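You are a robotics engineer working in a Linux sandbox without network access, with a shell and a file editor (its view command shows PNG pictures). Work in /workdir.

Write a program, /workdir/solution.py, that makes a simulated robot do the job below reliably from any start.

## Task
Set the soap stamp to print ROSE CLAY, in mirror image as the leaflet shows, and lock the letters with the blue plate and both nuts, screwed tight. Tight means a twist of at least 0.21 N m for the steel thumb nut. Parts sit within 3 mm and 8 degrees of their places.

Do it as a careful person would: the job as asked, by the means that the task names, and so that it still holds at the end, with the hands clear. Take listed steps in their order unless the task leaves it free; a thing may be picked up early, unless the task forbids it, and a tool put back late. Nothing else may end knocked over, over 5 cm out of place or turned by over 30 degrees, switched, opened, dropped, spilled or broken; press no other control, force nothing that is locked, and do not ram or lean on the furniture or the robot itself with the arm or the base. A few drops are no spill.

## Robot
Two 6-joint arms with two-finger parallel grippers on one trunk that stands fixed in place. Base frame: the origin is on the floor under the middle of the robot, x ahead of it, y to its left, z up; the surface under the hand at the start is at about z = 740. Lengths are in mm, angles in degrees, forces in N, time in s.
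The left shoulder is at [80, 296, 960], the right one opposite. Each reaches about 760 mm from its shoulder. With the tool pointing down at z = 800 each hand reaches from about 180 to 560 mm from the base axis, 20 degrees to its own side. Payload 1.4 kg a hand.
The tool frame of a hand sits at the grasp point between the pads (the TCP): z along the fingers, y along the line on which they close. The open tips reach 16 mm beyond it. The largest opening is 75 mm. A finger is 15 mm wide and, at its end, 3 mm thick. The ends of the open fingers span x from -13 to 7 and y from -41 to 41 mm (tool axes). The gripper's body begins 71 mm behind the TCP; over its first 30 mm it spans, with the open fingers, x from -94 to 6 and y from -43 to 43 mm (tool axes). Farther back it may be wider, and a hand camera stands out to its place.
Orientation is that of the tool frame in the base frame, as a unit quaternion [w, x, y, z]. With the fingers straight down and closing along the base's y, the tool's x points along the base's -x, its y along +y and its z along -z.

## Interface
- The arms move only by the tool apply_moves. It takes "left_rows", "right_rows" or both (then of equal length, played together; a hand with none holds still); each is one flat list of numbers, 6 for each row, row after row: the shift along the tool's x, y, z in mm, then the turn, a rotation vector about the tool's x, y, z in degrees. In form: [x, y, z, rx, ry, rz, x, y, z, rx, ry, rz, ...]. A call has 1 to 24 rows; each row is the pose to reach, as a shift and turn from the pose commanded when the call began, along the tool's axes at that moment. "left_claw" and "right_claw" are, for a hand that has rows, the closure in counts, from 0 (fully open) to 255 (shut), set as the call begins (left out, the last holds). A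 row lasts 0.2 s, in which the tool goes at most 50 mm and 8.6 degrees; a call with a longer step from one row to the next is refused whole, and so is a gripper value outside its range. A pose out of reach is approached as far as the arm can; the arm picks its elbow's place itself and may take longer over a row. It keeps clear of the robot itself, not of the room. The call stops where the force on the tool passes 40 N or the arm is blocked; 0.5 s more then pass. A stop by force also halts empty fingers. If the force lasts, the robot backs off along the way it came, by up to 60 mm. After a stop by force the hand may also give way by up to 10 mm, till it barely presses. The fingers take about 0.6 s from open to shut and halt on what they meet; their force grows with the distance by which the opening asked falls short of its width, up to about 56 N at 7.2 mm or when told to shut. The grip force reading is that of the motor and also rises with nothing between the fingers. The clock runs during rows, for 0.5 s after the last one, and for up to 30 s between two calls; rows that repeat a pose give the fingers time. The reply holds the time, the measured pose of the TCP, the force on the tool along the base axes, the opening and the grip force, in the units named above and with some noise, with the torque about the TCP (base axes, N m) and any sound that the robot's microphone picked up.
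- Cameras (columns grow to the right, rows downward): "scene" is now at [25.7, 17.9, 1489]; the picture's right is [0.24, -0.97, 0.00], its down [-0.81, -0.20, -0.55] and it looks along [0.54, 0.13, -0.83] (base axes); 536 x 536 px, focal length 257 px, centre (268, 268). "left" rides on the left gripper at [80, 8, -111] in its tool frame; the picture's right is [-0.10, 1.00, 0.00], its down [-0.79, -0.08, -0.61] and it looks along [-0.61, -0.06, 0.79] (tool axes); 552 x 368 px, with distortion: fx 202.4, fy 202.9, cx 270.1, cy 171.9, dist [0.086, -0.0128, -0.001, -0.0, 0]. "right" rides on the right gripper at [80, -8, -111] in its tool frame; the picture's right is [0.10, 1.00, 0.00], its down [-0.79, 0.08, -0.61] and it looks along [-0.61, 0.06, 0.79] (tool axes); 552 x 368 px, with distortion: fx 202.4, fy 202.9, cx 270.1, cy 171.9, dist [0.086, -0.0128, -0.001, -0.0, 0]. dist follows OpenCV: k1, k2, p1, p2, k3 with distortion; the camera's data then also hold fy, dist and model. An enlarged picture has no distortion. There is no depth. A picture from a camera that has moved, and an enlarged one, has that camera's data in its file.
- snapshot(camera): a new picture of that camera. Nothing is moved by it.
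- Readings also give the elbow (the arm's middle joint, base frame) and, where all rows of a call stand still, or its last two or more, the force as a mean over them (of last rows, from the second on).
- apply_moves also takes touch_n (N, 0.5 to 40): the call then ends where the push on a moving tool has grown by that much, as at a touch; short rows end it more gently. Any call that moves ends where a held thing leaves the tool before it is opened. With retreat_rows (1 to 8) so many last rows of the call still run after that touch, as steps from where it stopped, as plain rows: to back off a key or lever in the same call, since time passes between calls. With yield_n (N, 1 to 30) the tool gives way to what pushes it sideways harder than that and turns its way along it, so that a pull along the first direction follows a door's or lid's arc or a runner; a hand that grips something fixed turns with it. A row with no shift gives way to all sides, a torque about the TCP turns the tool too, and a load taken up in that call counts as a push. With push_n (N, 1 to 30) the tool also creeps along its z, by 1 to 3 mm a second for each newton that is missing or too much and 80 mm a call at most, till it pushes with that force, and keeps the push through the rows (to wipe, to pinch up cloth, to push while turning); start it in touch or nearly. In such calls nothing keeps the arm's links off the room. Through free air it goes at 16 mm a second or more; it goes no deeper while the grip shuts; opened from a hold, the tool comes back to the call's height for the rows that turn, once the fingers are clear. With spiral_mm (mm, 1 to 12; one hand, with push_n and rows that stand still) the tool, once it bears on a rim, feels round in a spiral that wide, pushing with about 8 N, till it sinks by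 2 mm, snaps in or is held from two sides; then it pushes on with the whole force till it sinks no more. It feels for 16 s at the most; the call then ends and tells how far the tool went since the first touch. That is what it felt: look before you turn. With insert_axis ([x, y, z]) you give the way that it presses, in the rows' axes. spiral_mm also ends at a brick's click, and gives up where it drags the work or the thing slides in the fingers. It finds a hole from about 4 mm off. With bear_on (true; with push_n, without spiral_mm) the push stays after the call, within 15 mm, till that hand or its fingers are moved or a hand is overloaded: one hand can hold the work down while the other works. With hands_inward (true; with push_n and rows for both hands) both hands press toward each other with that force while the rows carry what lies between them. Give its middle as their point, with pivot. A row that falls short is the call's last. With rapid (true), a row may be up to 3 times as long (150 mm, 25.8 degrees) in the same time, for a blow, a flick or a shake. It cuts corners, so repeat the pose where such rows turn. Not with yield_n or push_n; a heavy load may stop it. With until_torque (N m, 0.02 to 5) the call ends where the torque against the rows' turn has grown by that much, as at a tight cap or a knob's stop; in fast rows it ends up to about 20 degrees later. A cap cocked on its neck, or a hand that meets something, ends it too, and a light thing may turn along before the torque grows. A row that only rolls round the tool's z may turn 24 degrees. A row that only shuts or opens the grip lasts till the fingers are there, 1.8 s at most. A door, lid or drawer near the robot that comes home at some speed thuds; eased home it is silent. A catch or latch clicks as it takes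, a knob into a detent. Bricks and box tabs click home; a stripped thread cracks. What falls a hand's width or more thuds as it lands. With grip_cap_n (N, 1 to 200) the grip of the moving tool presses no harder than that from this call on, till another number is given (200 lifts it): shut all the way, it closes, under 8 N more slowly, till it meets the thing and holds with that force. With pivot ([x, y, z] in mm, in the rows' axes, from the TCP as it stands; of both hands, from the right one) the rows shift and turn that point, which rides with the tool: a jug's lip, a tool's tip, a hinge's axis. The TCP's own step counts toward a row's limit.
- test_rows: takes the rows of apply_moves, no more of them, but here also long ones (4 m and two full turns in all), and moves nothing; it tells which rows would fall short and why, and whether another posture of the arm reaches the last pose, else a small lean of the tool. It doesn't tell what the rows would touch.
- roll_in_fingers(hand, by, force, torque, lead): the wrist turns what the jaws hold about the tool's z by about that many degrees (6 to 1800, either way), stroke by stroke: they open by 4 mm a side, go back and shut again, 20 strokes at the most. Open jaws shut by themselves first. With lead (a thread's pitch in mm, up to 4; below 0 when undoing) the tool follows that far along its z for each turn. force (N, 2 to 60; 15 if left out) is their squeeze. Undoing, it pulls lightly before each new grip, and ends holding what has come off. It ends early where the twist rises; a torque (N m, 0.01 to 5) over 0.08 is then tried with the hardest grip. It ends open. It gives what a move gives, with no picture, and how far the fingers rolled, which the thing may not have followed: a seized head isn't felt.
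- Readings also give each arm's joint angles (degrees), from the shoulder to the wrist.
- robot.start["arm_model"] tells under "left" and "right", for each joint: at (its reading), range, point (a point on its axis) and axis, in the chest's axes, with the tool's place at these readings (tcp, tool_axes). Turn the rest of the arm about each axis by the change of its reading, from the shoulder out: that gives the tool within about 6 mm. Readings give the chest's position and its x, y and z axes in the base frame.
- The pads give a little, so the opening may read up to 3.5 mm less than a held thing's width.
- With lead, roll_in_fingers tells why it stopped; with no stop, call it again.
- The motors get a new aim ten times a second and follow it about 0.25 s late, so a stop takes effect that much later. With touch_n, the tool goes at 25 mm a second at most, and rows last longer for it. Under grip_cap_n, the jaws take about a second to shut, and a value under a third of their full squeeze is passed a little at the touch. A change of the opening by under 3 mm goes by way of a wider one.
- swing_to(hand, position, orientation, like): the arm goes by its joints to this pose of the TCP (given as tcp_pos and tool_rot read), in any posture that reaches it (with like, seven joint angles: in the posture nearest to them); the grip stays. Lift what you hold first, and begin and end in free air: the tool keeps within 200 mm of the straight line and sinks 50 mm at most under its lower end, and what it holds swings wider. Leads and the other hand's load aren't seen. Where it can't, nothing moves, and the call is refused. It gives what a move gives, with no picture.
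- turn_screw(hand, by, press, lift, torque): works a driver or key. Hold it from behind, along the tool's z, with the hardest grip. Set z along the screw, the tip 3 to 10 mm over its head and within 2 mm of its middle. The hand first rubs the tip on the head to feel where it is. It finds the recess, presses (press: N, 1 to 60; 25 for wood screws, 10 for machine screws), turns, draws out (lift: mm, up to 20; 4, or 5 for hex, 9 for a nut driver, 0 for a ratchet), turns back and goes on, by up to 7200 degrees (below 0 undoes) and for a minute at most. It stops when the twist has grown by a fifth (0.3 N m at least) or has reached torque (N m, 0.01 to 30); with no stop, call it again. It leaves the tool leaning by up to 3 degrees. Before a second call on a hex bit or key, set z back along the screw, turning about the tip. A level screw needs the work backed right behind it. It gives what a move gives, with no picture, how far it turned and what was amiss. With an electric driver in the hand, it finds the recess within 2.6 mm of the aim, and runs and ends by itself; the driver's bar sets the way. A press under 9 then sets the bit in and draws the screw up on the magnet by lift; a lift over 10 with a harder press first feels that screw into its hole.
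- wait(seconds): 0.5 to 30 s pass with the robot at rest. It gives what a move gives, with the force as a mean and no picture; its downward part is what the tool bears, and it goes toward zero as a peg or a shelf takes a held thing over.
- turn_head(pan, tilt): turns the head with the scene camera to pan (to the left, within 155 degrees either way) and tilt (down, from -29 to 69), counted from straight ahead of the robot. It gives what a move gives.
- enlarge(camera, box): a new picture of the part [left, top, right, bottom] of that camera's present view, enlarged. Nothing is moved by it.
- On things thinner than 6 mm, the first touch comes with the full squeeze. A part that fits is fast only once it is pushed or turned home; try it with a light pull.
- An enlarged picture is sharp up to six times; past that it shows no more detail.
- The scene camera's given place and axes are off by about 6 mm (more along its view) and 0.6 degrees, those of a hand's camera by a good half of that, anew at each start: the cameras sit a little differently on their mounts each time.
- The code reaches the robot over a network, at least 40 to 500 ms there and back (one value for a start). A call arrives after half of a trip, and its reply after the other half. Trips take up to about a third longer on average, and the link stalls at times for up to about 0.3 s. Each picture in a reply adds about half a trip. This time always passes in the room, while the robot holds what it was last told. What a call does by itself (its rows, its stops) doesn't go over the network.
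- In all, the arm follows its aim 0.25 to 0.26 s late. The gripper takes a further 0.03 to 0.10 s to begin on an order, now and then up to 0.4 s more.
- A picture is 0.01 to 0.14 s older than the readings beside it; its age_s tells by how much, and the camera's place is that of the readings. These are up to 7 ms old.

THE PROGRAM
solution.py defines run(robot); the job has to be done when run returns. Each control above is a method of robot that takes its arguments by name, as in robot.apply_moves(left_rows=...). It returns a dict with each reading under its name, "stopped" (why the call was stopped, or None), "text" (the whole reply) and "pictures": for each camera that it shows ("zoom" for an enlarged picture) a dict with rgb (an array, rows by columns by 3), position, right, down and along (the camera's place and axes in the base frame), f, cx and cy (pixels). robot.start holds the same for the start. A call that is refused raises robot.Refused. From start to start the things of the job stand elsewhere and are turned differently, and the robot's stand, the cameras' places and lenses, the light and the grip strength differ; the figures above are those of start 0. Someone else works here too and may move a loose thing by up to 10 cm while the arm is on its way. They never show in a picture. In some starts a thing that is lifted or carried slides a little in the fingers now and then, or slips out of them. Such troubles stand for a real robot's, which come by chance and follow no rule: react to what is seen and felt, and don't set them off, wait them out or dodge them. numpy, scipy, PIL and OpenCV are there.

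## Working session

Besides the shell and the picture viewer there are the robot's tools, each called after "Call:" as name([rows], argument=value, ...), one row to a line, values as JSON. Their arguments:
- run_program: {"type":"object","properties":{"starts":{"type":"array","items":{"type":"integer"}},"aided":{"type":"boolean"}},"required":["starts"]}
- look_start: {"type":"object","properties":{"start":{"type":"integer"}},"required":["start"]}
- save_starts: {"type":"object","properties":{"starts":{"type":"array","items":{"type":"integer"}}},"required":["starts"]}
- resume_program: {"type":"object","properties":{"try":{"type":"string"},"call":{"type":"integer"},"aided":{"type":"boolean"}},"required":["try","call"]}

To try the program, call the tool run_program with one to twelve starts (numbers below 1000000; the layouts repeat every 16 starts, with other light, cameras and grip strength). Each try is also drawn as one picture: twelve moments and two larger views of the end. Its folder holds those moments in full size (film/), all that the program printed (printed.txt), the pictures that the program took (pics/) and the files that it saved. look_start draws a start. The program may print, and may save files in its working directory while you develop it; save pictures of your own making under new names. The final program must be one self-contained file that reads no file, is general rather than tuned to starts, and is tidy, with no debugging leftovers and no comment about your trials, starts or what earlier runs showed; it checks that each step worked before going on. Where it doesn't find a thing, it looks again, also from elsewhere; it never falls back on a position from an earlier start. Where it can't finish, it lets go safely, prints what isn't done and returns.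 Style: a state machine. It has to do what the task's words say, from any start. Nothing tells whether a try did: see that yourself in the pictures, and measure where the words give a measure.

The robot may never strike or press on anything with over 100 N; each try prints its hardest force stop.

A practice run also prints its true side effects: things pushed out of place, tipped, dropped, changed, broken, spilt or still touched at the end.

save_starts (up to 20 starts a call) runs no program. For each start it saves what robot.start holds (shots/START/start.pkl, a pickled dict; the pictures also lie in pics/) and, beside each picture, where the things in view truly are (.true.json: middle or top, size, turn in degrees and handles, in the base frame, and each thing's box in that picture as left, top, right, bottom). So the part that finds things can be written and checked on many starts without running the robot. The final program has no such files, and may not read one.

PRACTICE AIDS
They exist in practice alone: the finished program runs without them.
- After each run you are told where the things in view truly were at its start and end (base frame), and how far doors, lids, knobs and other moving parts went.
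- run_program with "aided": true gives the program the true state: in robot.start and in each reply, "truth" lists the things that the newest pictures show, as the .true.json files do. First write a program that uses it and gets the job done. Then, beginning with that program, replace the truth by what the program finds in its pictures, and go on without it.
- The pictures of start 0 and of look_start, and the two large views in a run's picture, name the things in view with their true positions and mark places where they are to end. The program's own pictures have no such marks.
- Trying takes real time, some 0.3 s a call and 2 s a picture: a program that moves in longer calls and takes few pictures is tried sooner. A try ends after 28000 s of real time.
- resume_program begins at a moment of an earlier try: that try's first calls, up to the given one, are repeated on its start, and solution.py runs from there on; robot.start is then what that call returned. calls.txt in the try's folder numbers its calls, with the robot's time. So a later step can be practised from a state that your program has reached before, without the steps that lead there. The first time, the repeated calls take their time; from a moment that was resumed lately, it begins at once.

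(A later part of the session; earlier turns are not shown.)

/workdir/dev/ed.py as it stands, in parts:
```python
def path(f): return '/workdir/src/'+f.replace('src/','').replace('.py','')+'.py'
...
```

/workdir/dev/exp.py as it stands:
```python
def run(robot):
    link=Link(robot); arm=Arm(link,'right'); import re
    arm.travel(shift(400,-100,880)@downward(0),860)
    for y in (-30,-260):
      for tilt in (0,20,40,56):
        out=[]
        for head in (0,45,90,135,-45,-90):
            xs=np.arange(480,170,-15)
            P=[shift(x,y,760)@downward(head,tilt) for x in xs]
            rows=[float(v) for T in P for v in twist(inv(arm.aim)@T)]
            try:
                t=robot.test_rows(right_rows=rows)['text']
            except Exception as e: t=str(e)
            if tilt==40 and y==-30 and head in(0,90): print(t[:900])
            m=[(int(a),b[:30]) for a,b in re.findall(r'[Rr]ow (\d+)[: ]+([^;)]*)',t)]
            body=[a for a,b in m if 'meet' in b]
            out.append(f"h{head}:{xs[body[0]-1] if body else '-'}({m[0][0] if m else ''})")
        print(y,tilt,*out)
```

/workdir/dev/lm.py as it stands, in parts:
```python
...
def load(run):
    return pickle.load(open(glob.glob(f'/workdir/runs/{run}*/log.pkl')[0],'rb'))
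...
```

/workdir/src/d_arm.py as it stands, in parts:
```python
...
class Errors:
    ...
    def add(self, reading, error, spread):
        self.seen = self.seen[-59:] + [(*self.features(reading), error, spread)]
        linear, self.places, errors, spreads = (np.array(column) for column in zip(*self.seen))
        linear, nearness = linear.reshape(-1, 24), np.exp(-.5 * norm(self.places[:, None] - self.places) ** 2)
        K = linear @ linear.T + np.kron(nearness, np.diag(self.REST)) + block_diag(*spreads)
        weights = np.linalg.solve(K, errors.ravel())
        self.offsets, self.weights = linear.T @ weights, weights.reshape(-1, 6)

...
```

```bash
cd /workdir && cat src/c_parts.py src/e_find.py src/g_stock.py
```

```text
# ---------------------------------------------------------------- the parts
# Each part's frame has its origin in the middle of its underside. The holder's red strip lies at its -y.

TABLE = 740.0
HOLDER_TOP, POCKET_DEPTH, STUD_X, STUD_TOP = 23.0, 12.0, 72.0, 37.0
FOOT_TOP, BLOCK_TOP, LETTER_TOP, PLATE_TOP, NUT_TOP, REST_TOP = 12.0, 29.3, 31.0, 6.0, 18.0, 16.0
POCKETS = {letter: np.array([28.5 - 19.0 * i, y]) for word, y in (('ROSE', 17.0), ('CLAY', -17.0))
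           for i, letter in enumerate(word)}
FINGER = ((15.5, -6, 2.7), (-11, -25, 7.5), (-46, -55, 22), (-71, -94, 24))  # z, least x and thickness


def holder_shape():
    s, z = Shape(), HOLDER_TOP
    for centre in POCKETS.values():
        for out, along, reach, half in ((X, Y, 7.3, 9.3), (Y, X, 9.3, 7.3)):
            for side in (out, -out):
                for flare, drop, view in ((0.0, 0.7, dict(seen=-side)), (0.45, 0.0, dict(unseen=-side))):
                    middle = np.r_[centre, z - drop] + (reach + flare) * side
                    s.line(middle - half * along, middle + half * along, -side, DARK, pitch=4, tag=10+(drop>0), **view)
    for a in (1, -1):
        s.line((a * 92, -38, z), (a * 92, 38, z), -a * X, ANY, pitch=4, tag=1)
        s.line((a * 92, -38, z), (a * 33, -38, z), Y, ANY, pitch=5, tag=2)
        s.line((a * 30, -32, z + 2), (a * 30, -38, z + 2), -a * X, RED, unseen=a * X, tag=30)
    s.line((-92, 38, z), (92, 38, z), -Y, ANY, pitch=5, tag=3)
    s.line((-30, -32, z + 2), (30, -32, z + 2), -Y, RED, unseen=Y, tag=31)
    s.line((-30, -32, z), (30, -32, z), Z, RED, seen=Y, tag=33)
    s.line((-30, -38, z + 2), (30, -38, z + 2), Y, RED, unseen=-Y, tag=32)
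    return s.done()


def block_shape():
    s, fine = Shape(), dict(pitch=1.5, trim=1.0)
    s.frame((0, 0, BLOCK_TOP), 6.52, 6.52, 1, DARK, tag=1, **fine)
    for a in (1, -1):
        for out, along, reach, half in ((a * X, Y, 6.85, 8.85), (a * Y, X, 8.85, 6.85)):
            ends = [reach * out + b * half * along + 0.2 * Z for b in (1, -1)]
            s.line(*ends, Z, BRASS, seen=out, unseen=-Z, tag=2, **fine)
            s.line(*ends, -out, BRASS, seen=-Z, unseen=out, tag=3, **fine)
            ends = [6.85 * (out + b * along) + (BLOCK_TOP - 0.2) * Z for b in (1, -1)]
            s.line(*ends, -Z, BRASS, seen=out, unseen=Z, tag=4, **fine)
        for b in (1, -1):
            for wide, low, high in ((8.85, 0, FOOT_TOP), (6.85, FOOT_TOP + 5, BLOCK_TOP)):
                ends = (a * 6.85, b * wide, low), (a * 6.85, b * wide, high)
                s.line(*ends, -b * Y, BRASS, seen=a * X, unseen=b * Y, tag=5+(low>0), **fine)
                s.line(*ends, -a * X, BRASS, seen=b * Y, unseen=a * X, tag=7+(low>0), **fine)
    return s.done()


def plate_shape(s=None, base=0.0):
    s, z = s or Shape(), base + PLATE_TOP
    for a in (1, -1):
        for height, view, into_x, into_y in ((z, 'unseen', -a * X, -a * Y), (base + 0.4, 'seen', Z, Z)):
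            s.line((a * 88, -29, height), (a * 88, 29, height), into_x, BLUE, pitch=4, tag=1+10*(height<1), **{view: a * X})
            s.line((-88, a * 29, height), (88, a * 29, height), into_y, BLUE, pitch=4, tag=2+10*(height<1), **{view: a * Y})
        s.frame((0, a * 17, z), 37, 7.45, -1, BLUE, pitch=4, tag=3)
        s.ring((a * STUD_X, 0, z), 4.65, -1, BLUE, 12, tag=4)
    return s.done()


def rim_shape():
    """What shows of the holder with the plate on it."""
    s, z = Shape(), HOLDER_TOP
    for a in (1, -1):
        s.line((a * 92, -38, z), (a * 92, 38, z), -a * X, ANY, seen=(a * .87, 0, .5), pitch=4, tag=21)
        s.line((a * 92, -38, z), (a * 33, -38, z), Y, ANY, seen=(0, -.6, .8), pitch=4, tag=22)
    s.line((-92, 38, z), (92, 38, z), -Y, ANY, seen=(0, .6, .8), pitch=4, tag=23)
    s.line((-30, -38, z + 2), (30, -38, z + 2), Y, RED, unseen=-Y, tag=32)
    return s.done()


def nut_shape():
    s = Shape()
    s.ring((0, 0, NUT_TOP), 13.7, 1, ANY, 40, tag=1)
    s.ring((0, 0, NUT_TOP), 4.41, -1, ANY, 20, tag=2)
    return s.done()


def finger_shape(opening):
    """The fingers as the hand's camera sees them, in the tool's frame."""
    s, h = Shape(), opening / 2
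    for a in (1, -1):
        s.line((6.8, a * (h + 3.27), 11.6), (6.8, a * (h + 7.01), -9.4), -a * Y, DARK, seen=X, pitch=2, trim=0)
        s.line((6.8, a * (h + 8.83), -15.4), (6.8, a * (h + 15.47), -31.4), -a * Y, DARK, seen=X, pitch=2, trim=0)
        s.line((-8.7, a * h, 11.6), (-24.2, a * h, -10.4), a * Y, DARK, seen=-a * Y, pitch=3, trim=0)
        s.line((6.8, a * (h + .6), 14.6), (6.8, a * (h + 2), 14.6), -Z, DARK, seen=X, pitch=.7, trim=0, weight=4)
    return s.done()


def finger_hulls(opening):
    """Convex pieces of the two fingers, in the tool's frame."""
    cuts = [[(x, y, z) for x in (back, 7) for y in (opening / 2, opening / 2 + thick)] for z, back, thick in FINGER]
    return [np.array(a + b) * (1, side, 1) for a, b in zip(cuts, cuts[1:]) for side in (1, -1)]


SHAPES = {'holder': holder_shape(), 'block': block_shape(), 'plate': plate_shape(), 'nut': nut_shape(),
          'rim': rim_shape(), 'covered': plate_shape(rim_shape(), HOLDER_TOP)}


# ---------------------------------------------------------------- letters

def bow(x, y, half_x, half_y, start, end):
    a = np.radians(np.linspace(start, end, 14))
    return list(zip(x + half_x * np.cos(a), y + half_y * np.sin(a)))


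STEM = [(3.7, -4.6), (3.7, 4.6)]
STROKES = {  # as they look from above: mirrored
    'R': [STEM + bow(-1.2, 2.3, 2.5, 2.3, 90, 270) + [(3.7, 0)], [(0, 0), (-3.6, -4.6)]],
    'O': [bow(0, 0, 3.7, 4.6, 0, 180) + bow(0, 0, 3.7, 4.6, 180, 360)],
    'S': [bow(0, 2.3, 3.7, 2.3, 150, -90) + bow(0, -2.3, 3.7, 2.3, 90, 330)],
    'E': [[(-3.5, -4.6)] + STEM + [(-3.5, 4.6)], [(3.7, 0), (-2, 0)]],
    'C': [bow(0, 0, 3.7, 4.6, -138, 138)],
    'L': [[(-3.5, -4.6)] + STEM],
    'A': [[(-3.7, -4.6), (0, 4.6), (3.7, -4.6)], [(-2.4, -1.5), (2.4, -1.5)]],
    'Y': [[(-3.7, 4.6), (0, 0), (3.7, 4.6)], [(0, 0), (0, -4.6)]],
    'K': [STEM, [(3.7, -.8), (-3.5, 4.6)], [(1.3, 1), (-3.5, -4.6)]],
    'T': [[(-3.7, 4.6), (3.7, 4.6)], [(0, 4.6), (0, -4.6)]]}


def read_letter(view, T, slack=1):
    """How well each letter, at each quarter turn, matches the top of a block within the slack of this pose."""
    scale, level = 4, (BLOCK_TOP + LETTER_TOP) / 2
    x, y = np.meshgrid(*[np.arange(-(6 + slack) * scale, (6 + slack) * scale + 1) / scale] * 2)
    seen = view.sample(view.project(carry(T, np.dstack([x, y, 0 * x + level])))).mean(2)
    seen = np.minimum(seen, np.percentile(seen[np.maximum(abs(x), abs(y)) <= 6], 85))
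    sight = (inv(T) @ view.camera)[:3, 3] - level * Z
    smear, blur = 0.85 * sight[:2] / max(sight[2], 0.4 * norm(sight)), max(0.8, 0.8 * scale * norm(sight) / view.f)
    scores = {}
    for (letter, strokes), quarter in itertools.product(STROKES.items(), range(4)):
        drawn = np.zeros((49, 49), np.float32)
        for stroke, side in itertools.product(strokes, (-1, 0, 1)):
            points = np.array(stroke) @ turn(Z, 90 * quarter)[:2, :2].T + side * smear
            cv2.polylines(drawn, [(16 * (points * scale + 24)).round().astype(np.int32)], False, 1, 8, shift=4)
        drawn = cv2.GaussianBlur(drawn, (0, 0), blur)
        scores[letter, quarter] = float(cv2.matchTemplate(seen, drawn, cv2.TM_CCOEFF_NORMED).max())
    return scores


def shows_letter(view, T, letter, slack=1, least=0.6):
    """Whether this letter, the right way round, is on top of a block at this pose."""
    scores = read_letter(view, T, slack)
    say('   letter', letter, scores[letter, 0], max(scores, key=scores.get), max(scores.values()), 'brass')  # DEV
    return scores[letter, 0] > max(least, max(scores.values()) - 0.07)


def pale_strokes(view, T, letter):
    """Whether the letter's strokes have the colour of type, and not that of the holder."""
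    strokes = [np.linspace(stroke[:-1], stroke[1:], 4).reshape(-1, 2) for stroke in STROKES[letter]]
    r, g, b = view.sample(view.project(carry(T, [(*point, LETTER_TOP) for point in np.vstack(strokes)]))).mean(0)
    return r > b and g > 0.25


# ---------------------------------------------------------------- the table as a whole

AREA = np.array([[190.0, -450.0], [770.0, 620.0]])
FLAT = [8, 8, .3, .2, .2, 15]


def in_area(place):
    return bool(((place[:2] > AREA[0]) & (place[:2] < AREA[1])).all())


def overview(link):
    """One sharp picture of the table, put together from enlarged parts of the scene camera's view."""
    link('turn_head', pan=4, tilt=58)
    wide = link('snapshot', camera='scene')['pictures']['scene']
    f, low, size = 1400.0, np.array([-0.70, -0.26]), (1876, 924)

    def spread(picture, image):
        zoom = f / picture['f']
        offset = -low * f - 0.5 - zoom * (np.array([picture['cx'], picture['cy']]) - 0.5)
        return cv2.warpAffine(np.float32(image), np.c_[zoom * np.eye(2), offset], size)

    whole = spread(wide, wide['rgb'])
    for v, u in itertools.product((-0.07, 0.21), (-0.51, -0.19, 0.13, 0.45)):
        box = np.array([u - .19, v - .19, u + .19, v + .19]) * wide['f'] + [wide['cx'], wide['cy']] * 2
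        tile = link('enlarge', camera='scene', box=[int(b) for b in box.round()])['pictures']['zoom']
        rgb, share = spread(tile, tile['rgb']), np.zeros(tile['rgb'].shape[:2], np.float32)
        share[20:-20, 20:-20] = 1
        share = spread(tile, cv2.blur(share, (31, 31)))[..., None]
        inside = share[..., 0] > 0.99
        whole += share * (rgb * np.median((whole[inside][::9] + 1) / (rgb[inside][::9] + 1), 0) - whole)
    view = View(dict(rgb=whole, f=f, cx=-low[0] * f, cy=-low[1] * f), camera_pose(wide), 1.0)
    table = np.array([(x, y, TABLE) for x in range(280, 660, 10) for y in range(-300, 500, 10)])
    view.rgb /= np.median(view.sample(view.project(table)), 0)
    return view


def footprint(view, pixels, z):
    """The middle, length and heading of the smallest rectangle round these pixels, laid on this level."""
    middle, sides, angle = cv2.minAreaRect(np.float32(view.on_level(pixels, z)[:, :2]))
    return np.array(middle), max(sides), angle if sides[0] >= sides[1] else angle + 90


def best_fit(view, shape, guesses, reach, spread, keep=2):
    """Search from these guesses, as far as the reach (pixels), and fit; the best fit."""
    view = view.around(np.vstack([carry(T, shape.at) for T in guesses]), reach + 25)
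    found = search_edges(view, shape, guesses, reach, blur=max(1.0, min(3.0, reach / 20)))
    fits = [fit_edges([view], shape, T, spread, prior=resting(view, T, guess)) for _, T, guess in found[:keep]]
    return max(fits, key=lambda fit: fit.support, default=Fit(guesses[0], 0.0, 0, np.zeros((6, 6))))


def resting(view, T, like):
    """The pose moved along the line of sight until it is as high as the other one."""
    sight = T[:3, 3] - view.camera[:3, 3]
    return shift(*(sight * (like[2, 3] - T[2, 3]) / min(sight[2], -1.0))) @ T


def find_holder(view, guesses):
    guesses = [[T] for T in guesses]
    for pixels in blobs(view.coloured(RED), 150)[:6]:
        middle, length, heading = footprint(view, pixels, TABLE + HOLDER_TOP + 2)
        if 20 < length < 80 and in_area(middle):
            guesses += [[flat(*middle, TABLE, heading + half) @ shift(y=35)] for half in (0, 180)]
    fits = [best_fit(view, SHAPES[kind], g, 40, [8, 8, 10, .6, .6, 5]) for g in guesses for kind in ('holder', 'covered')]
    return max(fits, key=lambda fit: fit.support, default=None)


def find_plate(view):
    fits = []
    for pixels in blobs(view.coloured(BLUE), 3000)[:4]:
        middle, length, heading = footprint(view, pixels, TABLE + REST_TOP + PLATE_TOP)
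        if length > 120 and in_area(middle):
            guesses = [flat(*middle, TABLE + REST_TOP, heading + d) for d in (-4, 0, 4)]
            fits.append(best_fit(view, SHAPES['plate'], guesses, 30, [8, 8, 20, 2, 2, 5]))
    return max(fits, key=lambda fit: fit.support, default=None)


def find_blocks(view):
    """The poses of the blocks that stand on the table, with their letters' scores; they are then hidden."""
    found = []
    for _ in range(3):
        for pixels in blobs(view.coloured(BRASS), 200):
            middle = view.on_level(pixels, TABLE + 11).mean(0)
            if not in_area(middle) or len(pixels) > 9000:
                continue
            guesses = [flat(*middle[:2], TABLE, yaw) for yaw in range(0, 180, 15)]
            fit = best_fit(view, SHAPES['block'], guesses, 12 + len(pixels) / 100, FLAT, keep=3)
            scores = read_letter(view, fit.T)
            if fit.support > 0.45 and max(scores.values()) > 0.6:
                found.append((fit.T, scores))
                view.hide(carry(fit.T, corners((-9, -10, 0), (9, 10, LETTER_TOP))))
    return found


def find_nuts(view):
    """Fits of what looks like a nut on the table, the best first."""
    x, y = np.meshgrid(*(np.arange(*ends) for ends in AREA.T), indexing='ij')
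    at = view.project(np.dstack([x, y, 0 * x + TABLE + NUT_TOP]))
    plan = np.log(cv2.GaussianBlur(view.sample(at), (0, 0), 0.8) + 0.1)
    slopes, free = np.gradient(plan, axis=(0, 1)), view.shows(at)
    rings = np.zeros((2,) + x.shape, np.float32)
    for a in np.radians(np.arange(0, 360, 15)):
        across = free * norm(slopes[0] * np.cos(a) + slopes[1] * np.sin(a))
        for ring, radius in zip(rings, (13.7, 4.4)):
            ring += np.roll(across / (across + 0.12), [-round(radius * np.cos(a)), -round(radius * np.sin(a))], (0, 1))
    score, fits = rings.prod(0), []
    for _ in range(8):
        i, j = np.unravel_index(score.argmax(), score.shape)
        fit = fit_edges([view], SHAPES['nut'], shift(x[i, j], y[i, j], TABLE), [3, 3, .3, .2, .2, .01], reaches=(3, 2, 2))
        fits += [(score[i, j] * fit.support, fit)] if fit.support > 0.82 else []
        score[np.hypot(x - x[i, j], y - y[i, j]) < 20] = 0
    return [fit for _, fit in sorted(fits, key=lambda f: -f[0])]


# ---------------------------------------------------------------- taking stock

WORDS, SPARE_LETTERS, NUTS = 'ROSECLAY', 'KT', ('nut 1', 'nut 2')


def levelled(T, z):
    return flat(*T[:2, 3], z, yaw_of(T))


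def cover_up(view, part, grow=3):
    for solid in part.solids:
        view.hide(solid, grow)


def name_blocks(found, letters):
    """Give each block that was found the letter that suits the whole set best."""
    table = np.array([[max(scores[letter, q] for q in range(4)) for letter in letters] for _, scores in found])
    for i, k in zip(*linear_sum_assignment(-table.reshape(len(found), len(letters)))):
        (T, scores), letter = found[i], letters[k]
        if table[i, k] > max(0.6, max(scores.values()) - 0.12):
            yield Part(letter, 'block', T @ turn(Z, 90 * max(range(4), key=lambda q: scores[letter, q])))


def seated_nut(view, H, seat):
    """The pose of the nut on this stud, if there is one."""
    fits = [fit_edges([view], SHAPES['nut'], H @ seat @ shift(z=z), [.7, .7, 4, .2, .2, .01], reaches=(4, 3, 2, 2))
            for z in (0, 4, 8)]
    fit = max(fits, key=lambda fit: fit.support)
    face = view.project(carry(fit.T, [(9 * np.cos(a), 9 * np.sin(a), NUT_TOP) for a in np.arange(0, 6.2, .4)]))
    blue = view.sample(face, view.coloured(BLUE).astype(np.float32)).mean()
    say('   stud', seat[0, 3], fit.support, blue, twist(inv(H @ seat) @ fit.T)[:3])  # DEV
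    return fit.T if fit.support > 0.6 and blue < 0.3 else None


def plate_height(view, H):
    """How far the plate lies above the holder."""
    plate = fit_edges([view], SHAPES['plate'], H @ shift(z=HOLDER_TOP + 1), [1, 1, 3, .5, .5, .5], reaches=(4, 3, 2, 2))
    rim = fit_edges([view], SHAPES['rim'], H, [1, 1, 3, .2, .2, .2], reaches=(4, 3, 2, 2))
    say('   rim', rim.support, rim.count, twist(inv(H) @ rim.T), 'plate', plate.support, twist(inv(H) @ plate.T))  # DEV
    return (inv(rim.T) @ plate.T)[2, 3] - HOLDER_TOP


def take_stock(view, before, held):
    """All the parts that the picture shows, by name, but for the one that is held."""
    fit = find_holder(view, [before['holder'].T] if 'holder' in before else [])
    if fit is None or fit.support < 0.5:
        return {}
    view.camera = shift(z=TABLE - fit.T[2, 3]) @ view.camera
    H = levelled(fit.T, TABLE)
    parts = [Part('holder', 'holder', H)]

    fit = find_plate(view) if held != 'plate' else None
    if fit is not None and fit.support > 0.5:
        plate, off = Part('plate', 'plate', fit.T), inv(H) @ fit.T
        say('   plate', fit.support, twist(off))  # DEV
        if norm(off[:2, 3]) < 4 and abs(wrap(yaw_of(off), 180)) < 3 and off[2, 3] < HOLDER_TOP + 7:
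            plate.seat = seats(plate)[0]
            plate.T = H @ plate.seat
        elif tilt_of(fit.T) < 3 and fit.T[2, 3] < TABLE + REST_TOP + 8 and norm(off[:2, 3]) > 50:
            on_rest = fit.T[2, 3] > TABLE + REST_TOP / 2
            plate.T = levelled(resting(view, fit.T, shift(z=TABLE + REST_TOP * on_rest)), TABLE + REST_TOP * on_rest)
            if on_rest:
                before = {**before, 'rest': Part('rest', 'rest', shift(z=-REST_TOP) @ plate.T)}
        parts.append(plate)
    parts += [before['rest']] if 'rest' in before else []

    covered = any(p.kind == 'plate' and norm(p.place[:2] - H[:2, 3]) < 110 and p.place[2] > TABLE + 18 for p in parts)
    for letter in WORDS:
        block = Part(letter, 'block', H)
        block.seat = seats(block)[0]
        block.T = H @ block.seat
        known = covered and letter in before and before[letter].seat is not None
        if known or (letter != held and shows_letter(view, block.T, letter, slack=2) and pale_strokes(view, block.T, letter)):
            parts.append(block)

    nuts = [name for name in NUTS if name != held]
    for seat in seats(Part('nut', 'nut', H)) if any(p.kind == 'plate' and p.seat is not None for p in parts) else []:
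        T = seated_nut(view, H, seat)
        if T is not None and nuts:
            parts.append(Part(nuts.pop(0), 'nut', T, seat))

    for part in parts:
        cover_up(view, part)
    letters = [letter for letter in WORDS + SPARE_LETTERS if letter != held and all(p.name != letter for p in parts)]
    parts += name_blocks(find_blocks(view), letters)
    parts += [Part(name, 'nut', levelled(fit.T, TABLE)) for name, fit in zip(nuts, find_nuts(view))] if nuts else []
    return {part.name: part for part in parts}
```

```bash
cd /workdir && cat src/b_vision.py dev/devhead.py dev/devtail.py dev/h.py dev/p.sh dev/sum.sh dev/lm.py dev/dry.py
```

```text
# ---------------------------------------------------------------- edge models

DARK, BRASS, RED, BLUE, ANY = range(5)
CONTRAST = np.array([[-.33, -.34, -.33], [1, 0, -1], [1, -1, 0], [-.8, 0, .8], [0, 0, 0]], np.float32)


class Shape:
    """Points on the edges of a part, each with the edge's direction, the way into the surface that it
    bounds, that surface's colour against what lies beyond, and the faces that must or must not be seen."""

    def __init__(self):
        self.rows = []

    def line(self, a, b, inward, colour, seen=Z, unseen=(0, 0, 0), pitch=3.0, trim=0.8, weight=1.0, tag=0):
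        a, b = np.array(a, float), np.array(b, float)
        length, along = norm(b - a), unit(b - a)
        count = max(1, int(round((length - 2 * trim) / pitch)))
        step = (length - 2 * trim) / count
        for i in range(count):
            self.rows.append(np.r_[a + along * (trim + step * (i + .5)), along * step, inward, seen, unseen,
                                   colour, weight, tag])

    def frame(self, centre, half_x, half_y, side, colour, **more):
        for sign in (1, -1):
            for out, along, reach, half in ((X, Y, half_x, half_y), (Y, X, half_y, half_x)):
                middle = np.array(centre, float) + sign * reach * out
                self.line(middle - half * along, middle + half * along, -side * sign * out, colour, **more)

    def ring(self, centre, radius, side, colour, count, **more):
        for a in np.arange(count) * 2 * np.pi / count:
            out, along = np.array([np.cos(a), np.sin(a), 0]), np.array([-np.sin(a), np.cos(a), 0])
            middle, half = np.array(centre, float) + radius * out, min(np.pi / count, .15) * radius
            self.line(middle - half * along, middle + half * along, -side * out, colour, trim=0, pitch=99, **more)

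    def done(self):
        rows = np.array(self.rows)
        self.at, self.along, self.inward, self.seen, self.unseen = (rows[:, i:i + 3] for i in range(0, 15, 3))
        self.colour, self.weight, self.tag = rows[:, 15].astype(int), rows[:, 16], rows[:, 17].astype(int)
        return self


# ---------------------------------------------------------------- pictures

class View:
    """A picture without distortion, in colours that make the table grey, with its camera's pose."""

    def __init__(self, picture, camera, white):
        self.rgb = np.asarray(picture['rgb'], np.float32) / white
        self.f, self.centre = picture['f'], np.array([picture['cx'], picture['cy']]) - 0.5
        self.camera = camera
        self.size = np.array(self.rgb.shape[1::-1])
        self.free = np.ones(self.rgb.shape[:2], np.uint8)

    def crop(self, low, high):
        low, high = np.clip(low, 0, self.size - 8).astype(int), np.clip(high, 8, self.size).astype(int)
        part, box = copy.copy(self), np.s_[low[1]:max(high[1], low[1] + 8), low[0]:max(high[0], low[0] + 8)]
        part.rgb, part.free, part.centre = self.rgb[box], self.free[box].copy(), self.centre - low
        part.size = np.array(part.free.shape[::-1])
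        return part

    def around(self, points, margin):
        at = self.project(points)
        return self.crop(at.min(0) - margin, at.max(0) + margin)

    def coloured(self, colour):
        """The mask of the pixels that have this colour."""
        r, g, b = cv2.GaussianBlur(self.rgb, (0, 0), 1.0).transpose(2, 0, 1) + 0.04
        red = r > 2.2 * g
        return ({BRASS: (r > 2.0 * b) & (g > 1.5 * b) & ~red, RED: red, BLUE: (b > 2.6 * r) & (b > 1.3 * g)}[colour]
                & (self.free > 0)).astype(np.uint8)

    def pixels(self, points):
        """Pixels of points given in the camera's frame."""
        return self.f * points[..., :2] / np.maximum(points[..., 2:], 1.0) + self.centre

    def project(self, points):
        return self.pixels(carry(inv(self.camera), points))

    def on_level(self, pixels, z):
        rays = np.concatenate([(pixels - self.centre) / self.f, np.ones(np.shape(pixels)[:-1] + (1,))], -1)
        rays = rays @ self.camera[:3, :3].T
        return self.camera[:3, 3] + rays * (z - self.camera[2, 3]) / np.minimum(rays[..., 2:], -1e-3)

    def paint(self, mask, points, value, grow=0):
        hull = cv2.convexHull(np.clip(self.project(points), -5000, 5000).round().astype(np.int32))
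        cv2.fillConvexPoly(mask, hull, value)
        if grow:
            cv2.polylines(mask, [hull], True, value, 2 * grow + 1)

    def hide(self, points, grow=2):
        """Leave out what the hull of these points covers."""
        self.paint(self.free, points, 0, grow)

    def shows(self, pixels, margin=3):
        inside = ((pixels > margin) & (pixels < self.size - 1 - margin)).all(-1)
        at = np.clip(pixels, 0, self.size - 1).round().astype(int)
        return inside & (self.free[at[..., 1], at[..., 0]] > 0)

    def sample(self, pixels, image=None):
        image = self.rgb if image is None else image
        points = np.asarray(pixels, np.float32).reshape(-1, 2)
        padded = np.vstack([points, np.zeros((-len(points) % 1024, 2), np.float32)]).reshape(-1, 1024, 2)
        got = cv2.remap(image, padded, None, cv2.INTER_LINEAR, borderMode=cv2.BORDER_REPLICATE)
        return got.reshape(-1, *image.shape[2:])[:len(points)].reshape(pixels.shape[:-1] + image.shape[2:])


def visible_edges(view, shape, T):
    """Indices, pixels, image directions and inward image normals of the edge points that the view shows."""
    C = inv(view.camera) @ T
    sight = unit(inv(C)[:3, 3] - shape.at)
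    points = carry(C, shape.at)
    at = view.pixels(points)
    index = np.flatnonzero(((shape.seen * sight).sum(1) > 0.03) & ((shape.unseen * sight).sum(1) <= 0)
                           & view.shows(at))
    at, points = at[index], points[index]
    along = view.pixels(points + shape.along[index] @ C[:3, :3].T) - at
    normal = unit(along[:, ::-1] * [-1, 1])
    inward = view.pixels(points + 0.1 * shape.inward[index] @ C[:3, :3].T) - at
    return index, at, along, normal * np.where((inward * normal).sum(1) < 0, -1, 1)[:, None]


def edge_strength(change, level, colour):
    """How well a change of colour across an edge, at this brightness, agrees with the expected one."""
    signed = np.einsum('n...c,nc->n...', change, CONTRAST[colour])
    unsigned = np.hypot(change.mean(-1), 1.5 * (change[..., 0] - change[..., 2]))
    either = (colour == ANY).reshape((-1,) + (1,) * (signed.ndim - 1))
    return np.where(either, unsigned, signed) / (level + 0.12)


def find_edges(view, at, along, normal, colour, reach):
    """Offset along the normal (pixels) and strength of the best edge near each point."""
    step = max(0.5, reach / 12)
    offsets = np.arange(-int(reach / step) - 4, int(reach / step) + 5) * step
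    spots = (at[:, None, None] + offsets[None, :, None, None] * normal[:, None, None]
             + np.linspace(-.45, .45, 7)[None, None, :, None] * along[:, None, None])
    profile = view.sample(spots).mean(2)
    change = (profile[:, 4:] + profile[:, 3:-1] - profile[:, 1:-3] - profile[:, :-4]) / 2
    offsets = offsets[2:-2]
    strength = edge_strength(change, profile.mean((1, 2))[:, None], colour)
    peak = (strength[:, 1:-1] >= strength[:, :-2]) & (strength[:, 1:-1] >= strength[:, 2:])
    best = 1 + (peak * np.sqrt(strength[:, 1:-1].clip(0)) * np.exp(-.5 * (offsets[1:-1] / reach) ** 2)).argmax(1)
    before, top, after = (strength[np.arange(len(at)), best + i] for i in (-1, 0, 1))
    nudge = (0.5 * (after - before) / np.maximum(2 * top - before - after, 1e-6)).clip(-1, 1)
    return offsets[best] + nudge * step, np.where((top >= before) & (top >= after), top, 0).clip(0)


class Fit:
    def __init__(self, T, support, count, information):
        self.T, self.support, self.count, self.information = T, support, count, information


def fit_edges(views, shape, start, spread, prior=None, reaches=(10, 6, 4, 2.5, 2, 2)):
    """The pose that lays the shape's edges on those of the pictures. The spread (mm and degrees in the
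    part's own axes) tells how far it may lie from the prior pose."""
    T, prior, stiffness = start, start if prior is None else prior, np.diag(1 / np.square(spread))
    support, count, information = 0.0, 0, np.zeros((6, 6))
    for reach in reaches:
        slopes, offsets, weights, notes = [], [], [], []
        for view in views:
            index, at, along, normal = visible_edges(view, shape, T)
            if len(index) == 0:
                continue
            offset, strength = find_edges(view, at, along, normal, shape.colour[index], reach)
            moved = [view.project(carry(T @ untwist(d), shape.at[index])) - at for d in 0.01 * np.eye(6)]
            slopes.append(np.stack([(m * normal).sum(1) * 100 for m in moved], 1))
            offsets.append(offset)
            weights.append(np.c_[shape.weight[index], strength ** 2 / (strength ** 2 + 0.04 ** 2)])
            notes.append((view, index, at, normal, offset, strength))  # DEV
        if not slopes:
            return Fit(start, 0.0, 0, information)
        J, offset, (importance, clarity) = np.vstack(slopes), np.concatenate(offsets), np.vstack(weights).T
        apart, step = twist(inv(T) @ prior), np.zeros(6)
        for width in np.geomspace(reach, max(0.6, reach / 4), 5):
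            w = importance * clarity / (1 + ((offset - J @ step) / width) ** 2) ** 2
            information = J.T @ (J * w[:, None]) / (width + 0.6) ** 2
            step = np.linalg.solve(information + stiffness, J.T @ (w * offset) / (width + 0.6) ** 2 + stiffness @ apart)
        T = T @ untwist(step)
        support = np.average(clarity * (np.abs(offset - J @ step) < 1.5), weights=importance)
        count = len(offset)
    fit = Fit(T, support, count, information)
    fit.notes = notes  # DEV
    return fit


def search_edges(view, shape, guesses, reach, blur=2.0):
    """Slide the shape's outline over the picture from each guess; the poses found, the best first."""
    smooth = cv2.GaussianBlur(view.rgb, (0, 0), blur)
    level = cv2.GaussianBlur(view.rgb.mean(2), (0, 0), 2 * blur)
    slope = np.dstack([cv2.Sobel(smooth, cv2.CV_32F, *d, scale=blur * 2.5 / 8) for d in ((1, 0), (0, 1))])
    slope *= (view.free / (level + 0.12))[..., None]
    steps = np.arange(-int(reach / blur), int(reach / blur) + 1) * blur
    slides = np.stack(np.meshgrid(steps, steps), -1).reshape(-1, 2)
    slides = slides[norm(slides) <= reach + 1e-6]
    everywhere = copy.copy(view)
    everywhere.free = np.ones_like(view.free)
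    found = []
    for T in guesses:
        index, at, _, normal = visible_edges(everywhere, shape, T)
        if len(index) < 8:
            continue
        keep = np.linspace(0, len(index) - 1, min(len(index), 120)).astype(int)
        index, at, normal = index[keep], at[keep], normal[keep].astype(np.float32)
        spots = (at[:, None] + slides[None]).round().astype(int)
        both = slope[spots[..., 1].clip(0, view.size[1] - 1), spots[..., 0].clip(0, view.size[0] - 1)]
        change = both[..., :3] * normal[:, None, :1] + both[..., 3:] * normal[:, None, 1:]
        strength = edge_strength(change, 0.88, shape.colour[index])
        score = np.average(strength / (np.abs(strength) + 0.15), 0, shape.weight[index])
        C = inv(view.camera) @ T
        C[:2, 3] += slides[score.argmax()] * C[2, 3] / view.f
        found.append((score.max(), view.camera @ C, T))
    return sorted(found, key=lambda f: -f[0])


def blobs(mask, smallest):
    """The pixels of each connected piece of a mask, the largest first."""
    count, labels, stats, _ = cv2.connectedComponentsWithStats(mask)
    pieces = []
    for i in sorted(range(1, count), key=lambda i: -stats[i, 4]):
        left, top, width, height, area = stats[i]
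        if area >= smallest:
            pieces.append(np.argwhere(labels[top:top + height, left:left + width] == i)[:, ::-1] + (left, top))
    return pieces
import pickle, traceback, time as _time
LOG=[]; START=[]
np.set_printoptions(precision=2,suppress=True,linewidth=250)
def say(*a): print(len(LOG),*[round(float(x),2) if isinstance(x,(float,np.floating)) else x for x in a])
def trace(arm,r):
    k=LOG[-1][1]; h=arm.name
    e=arm.reading; opt={a:b for a,b in k.items() if 'rows' not in a}
    extra={a:b for a,b in r.items() if a not in arm.link.robot.start and 'stopped' not in a and a not in ('truth',) and 'mean force' not in a and 'joints allow' not in a}
    say(f"  {r['clock']:.1f}s {h[0]} n{len(k.get(h+'_rows',[]))//6}",opt,arm.tool[:3,3].round(1),'err',(e[:3,3]-arm.aim[:3,3]).round(1),twist(e@inv(arm.aim))[3:].round(1),'F',np.round(r.get(h+'_mean force',r[h+'_ft_force']),1),'op',r[h+'_opening'],(r['stopped'] or '')[:90],str(extra or '')[:160])
def dump():
    for _,_,r in LOG+[(0,0,START[0])]:
        for p in r.get('pictures',{}).values():
            if 'rgb' in p: p['jpg']=cv2.imencode('.jpg',np.ascontiguousarray(p.pop('rgb')),[cv2.IMWRITE_JPEG_QUALITY,97,cv2.IMWRITE_JPEG_SAMPLING_FACTOR,cv2.IMWRITE_JPEG_SAMPLING_FACTOR_444])[1].tobytes()
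    pickle.dump(LOG,open('log.pkl','wb')); pickle.dump(START[0],open('start.pkl','wb')); print('\n'*3000)

def hover_note(job):
    part=job.part; t=truth_of(part.name,(job.arm.tool@job.hold)[:3,3]); th=truth_of('holder',job.H[:3,3])
    B=inv(job.H)@job.arm.tool@job.hold; mid=(0,0,{'block':15.5,'plate':3,'nut':9}[part.kind]); c=carry(B,mid)
    s=f"est-plan {(c-carry(job.way.steps[0].pose,mid)).round(1)}"
    if t is None or th is None: return s
    e=carry(inv(flat(*th['centre'][:2],740,th['yaw'])),t['centre'])-c
    return s+f" true-est {e.round(1)} tilt {tilt_of(B):.0f}/{t['tilt']}"

def truth_of(part_name,place):
    n={'holder':'stamp holder','plate':'keeper plate','rest':'plate rest'}.get(part_name) or ('steel thumb nut' if 'nut' in part_name else f'letter {part_name.lower()} block')
    for _,_,r in LOG[::-1][:12]:
        ts=[t for t in r.get('truth',[]) if t['name']==n]
        if ts: return min(ts,key=lambda t:norm(np.array(t['centre'][:2])-place[:2]))
def true_note(job,part,T):
    t=truth_of(part.name,T[:3,3])
    return '' if t is None else f"true{(T[:2,3]-t['centre'][:2]).round(0)}{wrap(yaw_of(T)-t['yaw'],180):.0f}"
def stock_note(job,found):
    return ' '.join(f"{n}{'*' if p.seat is not None else ''}({p.place[0]:.0f},{p.place[1]:.0f},{p.place[2]:.0f},{yaw_of(p.T):.0f}"+(f",t{tilt_of(p.T):.0f}" if tilt_of(p.T)>1 else '')+')' for n,p in found.items())
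_run=run
def run(robot):
    try: _run(robot)
    except Exception: traceback.print_exc(file=__import__('sys').stdout)
    finally: dump()
import sys,glob,os
sys.path.insert(0,'/workdir/dev')
from lm import *
LOG=[];START=[]
def say(*a): print(*[round(float(x),2) if isinstance(x,(float,np.floating)) else np.round(x,2) if isinstance(x,list) else x for x in a])
def trace(*a): pass
for f in sorted(glob.glob('/workdir/src/[a-y]_*.py')): exec(compile(open(f).read(),f,'exec'))
np.set_printoptions(precision=2,suppress=True,linewidth=200)
def camT(p): 
    M=np.c_[p['right'],p['down'],p['along']]; u,_,v=np.linalg.svd(M); return pose(p['position'],u@v)
def mkview(p,white=(130,120,95)): return View(p,camT(p),np.array(white,np.float32))
def draw(p,view,fit,k=2,crop=None,shape=None):
    im=cv2.resize(np.ascontiguousarray(p['rgb']),None,fx=k,fy=k,interpolation=cv2.INTER_CUBIC)
    im=(255*(im/255.)**.75).astype(np.uint8); im[cv2.resize(view.free,None,fx=k,fy=k)==0]//=2
    pts=[]
    for v,index,at,normal,offset,strength in fit.notes:
        if v is not view: continue
        for a,n,o,s in zip(at,normal,offset,strength):
            c=(0,255,0) if abs(o)<1.5 and s>.04 else (255,0,255)
            cv2.circle(im,tuple(((a+.5)*k*16-8).astype(int)),16,c,-1,cv2.LINE_AA,4); pts.append(a*k)
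    if crop and pts:
        pts=np.array(pts); lo=np.maximum(pts.min(0)-crop,0).astype(int); hi=(pts.max(0)+crop).astype(int); im=im[lo[1]:hi[1],lo[0]:hi[0]]
    return im
def truth(L,i,name):
    for j in range(i-1,-1,-1):
        for t in L[j][2].get('truth',[]):
            if t['name']==name: return t
def state(L,i):
    for j in range(i-1,-1,-1):
        if 'clock' in L[j][2]: return L[j][2]
def toolT(r,h):
    q=r[h+'_tool_rot']; return pose(r[h+'_tcp_pos'],Rotation.from_quat([*q[1:],q[0]]).as_matrix())
def resid(fits,shape):
    out={}
    for f in fits:
        for v,index,at,normal,offset,strength in f.notes:
            mm=((v.project(carry(f.T,shape.at[index]+shape.inward[index]))-v.project(carry(f.T,shape.at[index])))*normal).sum(1)
            for t,o,s,m in zip(shape.tag[index],offset,strength,mm):
                if s>.03 and m>.3: out.setdefault(t,[]).append(o/m)
    return {int(t):(round(float(np.median(v)),2),round(float(np.std(v)),2),len(v)) for t,v in sorted(out.items())}

def replay(L,i0):
    it=iter(range(i0,len(L)+1))
    def link(c,**k):
        if c=='turn_head' : return {}
        while True:
            i=next(it)
            if L[i-1][0]==c: break
        r=L[i-1][2]
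        return {**r,'pictures':{n:pic(L,i) for n in r.get('pictures',{})}}
    return link
import json
LAY={int(k):v for k,v in json.load(open('/workdir/dev/layouts.json')).items()}
# usage: p.sh RUN [from [to]] : printed lines by call number
f=$(ls -d /workdir/runs/$1*/printed.txt | head -1)
grep -v '^$' $f | awk -v a=${2:-0} -v b=${3:-99999} '{ if ($1+0==$1) n=$1; if (n>=a && n<=b) print }' | sed -e 's/  */ /g' -e 's/\[ /[/g' -e 's/ \]/]/g' | cut -c1-${W:-210}
# usage: sum.sh RUN : moves and troubles
sh /workdir/dev/p.sh $1 $2 $3 | awk '/MOVE/{printf "%s:%s/%s/t%.0f%s ", $1,$3=="nut"?"nut"$4:$3, substr($3=="nut"?$5:$4,1,1), $3=="nut"?$8:$7, ($0 ~ /None/)?"":">T"; next} /SUNK/{gsub(/[][]/,""); printf "(%.0f,%.0f,%.0f) ",$3,$4,$5; next} /STATE drag/{printf "%s:DRAG ",$1; next} /STATE survey/{printf "%s:SURVEY ",$1; next} /STATE tighten/{printf "%s:TIGHTEN ",$1; next} /^[A-Za-z]/{print "\n   !! " substr($0,1,110); next}'; echo
import sys,pickle,glob,numpy as np
from PIL import Image, ImageDraw
def load(run):
    return pickle.load(open(glob.glob(f'/workdir/runs/{run}*/log.pkl')[0],'rb'))
def pic(L,i):
    import cv2
    p=list(L[i-1][2]['pictures'].values())[0]
    return p if 'rgb' in p else {**p,'rgb':cv2.imdecode(np.frombuffer(p['jpg'],np.uint8),1)}
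def mont(ims,names,out='/tmp/a.png',cols=3,w=None):
    ims=[Image.fromarray(np.asarray(i).astype(np.uint8)).convert('RGB') for i in ims]
    if w: ims=[i.resize((w,int(i.height*w/i.width)),Image.LANCZOS) for i in ims]
    W=max(i.width for i in ims);H=max(i.height for i in ims)
    cols=min(cols,len(ims));rows=(len(ims)+cols-1)//cols
    M=Image.new('RGB',(W*cols,H*rows))
    for k,i in enumerate(ims):
        ImageDraw.Draw(i).text((2,2),str(names[k]),fill=(255,0,255))
        M.paste(i,((k%cols)*W,(k//cols)*H))
    M.save(out)
if __name__=='__main__':
    L=load(sys.argv[1]); idx=[int(x) for x in sys.argv[4:]]
    mont([pic(L,i)['rgb'] for i in idx],idx,cols=int(sys.argv[2]),w=int(sys.argv[3]) or None)
import sys,time; sys.path.insert(0,'/workdir/dev')
from plan_view import *
class FA(Arm):
    def __init__(s,name): s.name=name; s.side=1 if name=='left' else -1; s.errors=Errors(s.side)
def world(s):
    P=[];n=0
    for t in LAY[s]:
        T=flat(*t['centre'][:2],t['foot_top_z'][0],t['yaw']); m=t['name']
        if 'holder' in m: P.append(Part('holder','holder',T))
        elif 'keeper' in m: P+= [Part('plate','plate',T),Part('rest','rest',shift(z=-16)@T)]
        elif 'nut' in m: n+=1; P.append(Part(f'nut {n}','nut',T))
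        elif 'letter' in m: P.append(Part(m.split()[1].upper(),'block',T))
    return P
def drawp(im,p,c=None):
    if p.kind=='holder': rect(im,p.T,92,38,c or (0,0,0))
    elif p.kind=='plate': rect(im,p.T,88,29,c or (0,0,255))
    elif p.kind=='nut': cv2.circle(im,tuple(px(p.place).astype(int)),6,c or (100,100,100),1)
    elif p.kind=='block': c=c or ((255,0,0) if p.name in 'KT' else (170,120,0)); rect(im,p.T,7,9,c); label(im,p.T,p.name,c)
def dry(P,im,out):
    arms=[FA('left'),FA('right')]; N={p.name:p for p in P}; H=N['holder']
    todo=[N[n] for n in list('ROSECLAY')+['plate','nut 1','nut 2'] if n in N]
    for p in P: drawp(im,p)
    def do(p,m):
        g=m.grasp; tw=wrap(yaw_of(g.tool@g.hold)-yaw_of(p.T)) if p.kind!='nut' else 0
        out.append(f"{p.name}:{m.arm.name[0]}t{tilt_in(g.hold):.0f}"+(f"w{tw:.0f}" if abs(tw)>1 else '')+(f"o{inv(g.hold)[0,3]:.0f}" if p.kind=='plate' else '')+('>T' if m.spot is not None else '')+f"({m.cost:.1f})")
        if m.spot is not None: p.T=m.spot; drawp(im,p,(255,0,255))
    for _ in range(14):
        if overreach(H.T,WORK_REACH)<=0: break
        d=plan_drag(arms,H,P,todo)
        if d is None: out.append('NODRAG'); return
        if d.blockers:
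            p=d.blockers[0]; pl=Planner(arms,p,P,d.poses[-1],keep_free=[carry(T,SOLIDS['holder'][0]) for T in d.poses]); m=pl.by_the_table(pl.picks())
            if not m.arm: out.append('STUCK '+p.name); return
            do(p,m); continue
        out.append(f"DRAG{d.arm.name[0]}{10*len(d.poses)-10}/{wrap(yaw_of(d.poses[-1])-yaw_of(H.T)):.0f}c{d.cost:.1f}"); H.T=d.poses[-1]; drawp(im,H,(0,160,160))
    for p in todo:
        for k in range(4):
            pl=Planner(arms,p,P,H.T); m=pl.best(pl.picks())
            if not m.arm: out.append('STUCK '+p.name); break
            do(p,m)
            if m.spot is None: p.seat=pl.way(m.arm,m.grasp.hold).seat; p.T=H.T@p.seat; break
if __name__=='__main__':
    ims=[]
    for s in [int(a) for a in sys.argv[1:]] or range(16):
        im=canvas(s); out=[]; t0=time.time(); dry(world(s),im,out); ims.append(im); print(s,f'{time.time()-t0:.0f}s',' '.join(out),flush=True)
    mont(ims,['']*16,cols=4)
```

```bash
cd /workdir && ls runs | tail -20; python3 - <<'E'
import sys; sys.path.insert(0,'dev')
from lm import *
import glob,re
seen=set()
for run in ['018_start7','018_start10','020_start7','020_start10']:
    L=load(run)
    for i,(c,a,r) in enumerate(L,1):
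        t=r.get('text','')
        if 'reach' in t or r.get('stopped'):
            k=re.sub(r'[-\d.]+','N',t)[:120]
            if k not in seen and 'torque' not in (r.get('stopped') or ''):
                seen.add(k); print(run,i,c,len(a.get('left_rows',a.get('right_rows',[])))//6, repr(t[:700])); print([x for x in r if x not in L[5][2]])
E
```

```text
008_start14
008_start2
008_start5
008_start8
009_start1
010_start1
011_start1
012_start7
013_start7
014_start7
015_start7
016_start7
017_start10
017_start7
018_start10
018_start7
019_start7
020_start10
020_start7
021_start7
018_start10 458 apply_moves 13 "clock: 522.0\nleft_tcp_pos: [403.8, 160.3, 797.7]\nleft_tool_rot: [0.263, 0.246, 0.931, -0.056]\nleft_ft_force: [1.4, -0.9, 0.3]\nleft_wrist_torque: [0.0, -0.01, 0.0]\nleft_opening: 13.0\nleft_grip_force: 52.7\nleft_joint angles: [21.8, 19.8, 0.0, 130.2, -1.2, 87.4, -7.1]\nleft_elbow: [162.1, 258.8, 1208.0]\nright_tcp_pos: [248.2, -482.8, 960.6]\nright_tool_rot: [0.001, 0.0, 1.0, -0.002]\nright_ft_force: [0.2, -0.7, 0.2]\nright_wrist_torque: [0.04, 0.03, -0.04]\nright_opening: 75.0\nright_grip_force: 0.0\nright_joint angles: [-38.2, 5.1, 0.0, 103.7, 71.1, 90.1, -38.2]\nright_elbow: [94.0, -327.1, 1223.0]\nleft joints allow a turn about the tool's z of: [110.0, -130.0]\nchest position: [-0.2, 0.0, 960.0]\nchest"
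['clock', 'left_tcp_pos', 'left_tool_rot', 'left_ft_force', 'left_wrist_torque', 'left_opening', 'left_grip_force', 'left_joint angles', 'left_elbow', 'right_tcp_pos', 'right_tool_rot', 'right_ft_force', 'right_wrist_torque', 'right_opening', 'right_grip_force', 'right_joint angles', 'right_elbow', "left joints allow a turn about the tool's z of", 'chest position', 'chest axes', 'head pan, tilt', 'stops so far', 'stopped in row 13 (left hand)']
```

```bash
cd /workdir && python3 - <<'E'
import json
L=json.load(open('dev/layouts.json'))
for s in range(16):
    P=L[str(s)]
    print(s,' '.join(f"{t['name'].replace('letter ','').replace(' block','').replace('stamp ','').replace('steel thumb ','').replace('keeper ','')}({t['centre'][0]:.0f},{t['centre'][1]:.0f}"+(f",{t['yaw']:.0f})" if 'holder' in t['name'] or 'keeper' in t['name'] else ')') for t in P if 'rest' not in t['name']))
E
```

```text
0 holder(565,152,90) r(550,373) o(680,208) s(631,174) e(510,340) c(556,308) l(383,390) a(409,178) y(665,18) plate(517,-99,-124) nut(420,128) nut(450,45) k(468,395) t(598,395)
1 holder(360,149,162) r(666,161) o(571,173) s(533,85) e(547,352) c(491,158) l(618,52) a(491,21) y(591,131) plate(489,-146,-113) nut(626,10) nut(645,-84) k(468,345) t(598,345)
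2 holder(526,64,-93) r(500,-113) s(426,-123) e(437,-74) c(508,219) l(407,39) a(559,338) y(727,289) plate(581,-211,-105) nut(621,-29) nut(471,-316) k(468,295) t(598,295)
3 holder(543,150,-90) r(466,125) o(615,119) s(423,96) e(657,14) c(633,245) l(399,254) a(476,304) y(539,25) plate(459,-72,-82) nut(418,177) nut(686,109) k(468,395) t(598,395)
4 holder(609,49,173) r(348,293) o(386,223) s(608,126) e(522,458) c(518,376) l(548,147) a(480,109) y(588,-72) plate(488,-161,-119) nut(468,17) nut(444,168) k(468,345) t(598,345)
5 holder(423,-97,-18) r(449,106) o(642,429) s(537,116) e(628,200) c(568,256) l(614,269) a(522,316) y(502,74) plate(624,-56,-105) nut(522,174) nut(380,-202) k(468,345) t(598,345)
6 holder(533,189,-11) r(391,192) o(572,310) s(650,-152) e(383,294) c(305,174) l(328,36) a(618,427) y(405,-9) plate(561,-52,-101) nut(470,61) nut(354,-54) k(468,345) t(598,345)
7 holder(289,150,88) r(628,168) o(380,-25) s(648,-16) e(491,10) c(545,438) l(561,-31) a(435,203) y(578,32) plate(481,-127,-72) nut(481,180) nut(538,142) k(468,345) t(598,345)
8 holder(449,-121,65) r(697,307) o(439,163) s(472,119) c(537,305) l(348,35) a(550,123) plate(581,-199,-92) nut(485,-343) nut(562,-61) k(468,295) t(598,295)
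9 holder(528,111,2) r(653,47) o(608,-31) s(637,-65) e(416,187) c(523,292) l(393,111) a(545,346) y(340,121) plate(514,-127,-117) nut(346,45) nut(466,11) k(468,345) t(598,345)
10 holder(529,83,140) r(503,332) o(625,217) s(676,65) e(475,264) c(431,318) l(348,121) a(589,381) y(575,220) plate(627,-114,-94) nut(332,-103) nut(477,-155) k(468,345) t(598,345)
11 holder(503,94,-4) r(523,290) s(414,-91) e(473,-54) c(683,3) l(356,183) a(492,-10) y(512,-58) plate(599,-217,-75) nut(602,-39) nut(471,-266) k(468,245) t(598,245)
12 holder(519,52,80) r(394,77) o(678,-18) s(510,-201) e(626,95) c(525,191) l(689,54) a(458,-169) y(379,-84) plate(584,-176,-80) nut(444,-332) nut(461,-113) t(598,245)
13 holder(322,-101,172) r(445,101) o(645,73) s(467,63) e(606,276) c(492,118) l(537,247) a(562,377) y(711,352) plate(573,10,-82) nut(416,44) nut(467,209) k(468,345) t(598,345)
14 holder(457,39,90) r(531,168) o(623,48) s(590,-48) e(648,96) c(674,37) l(491,201) a(430,249) y(356,101) plate(545,-194,-65) nut(644,-122) nut(363,-223) k(468,295) t(598,295)
15 holder(544,126,-137) r(678,205) o(577,254) s(692,114) e(425,371) c(701,469) l(444,316) a(423,204) y(404,471) plate(598,-98,-110) nut(340,-44) nut(400,24) k(468,395) t(598,395)
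```

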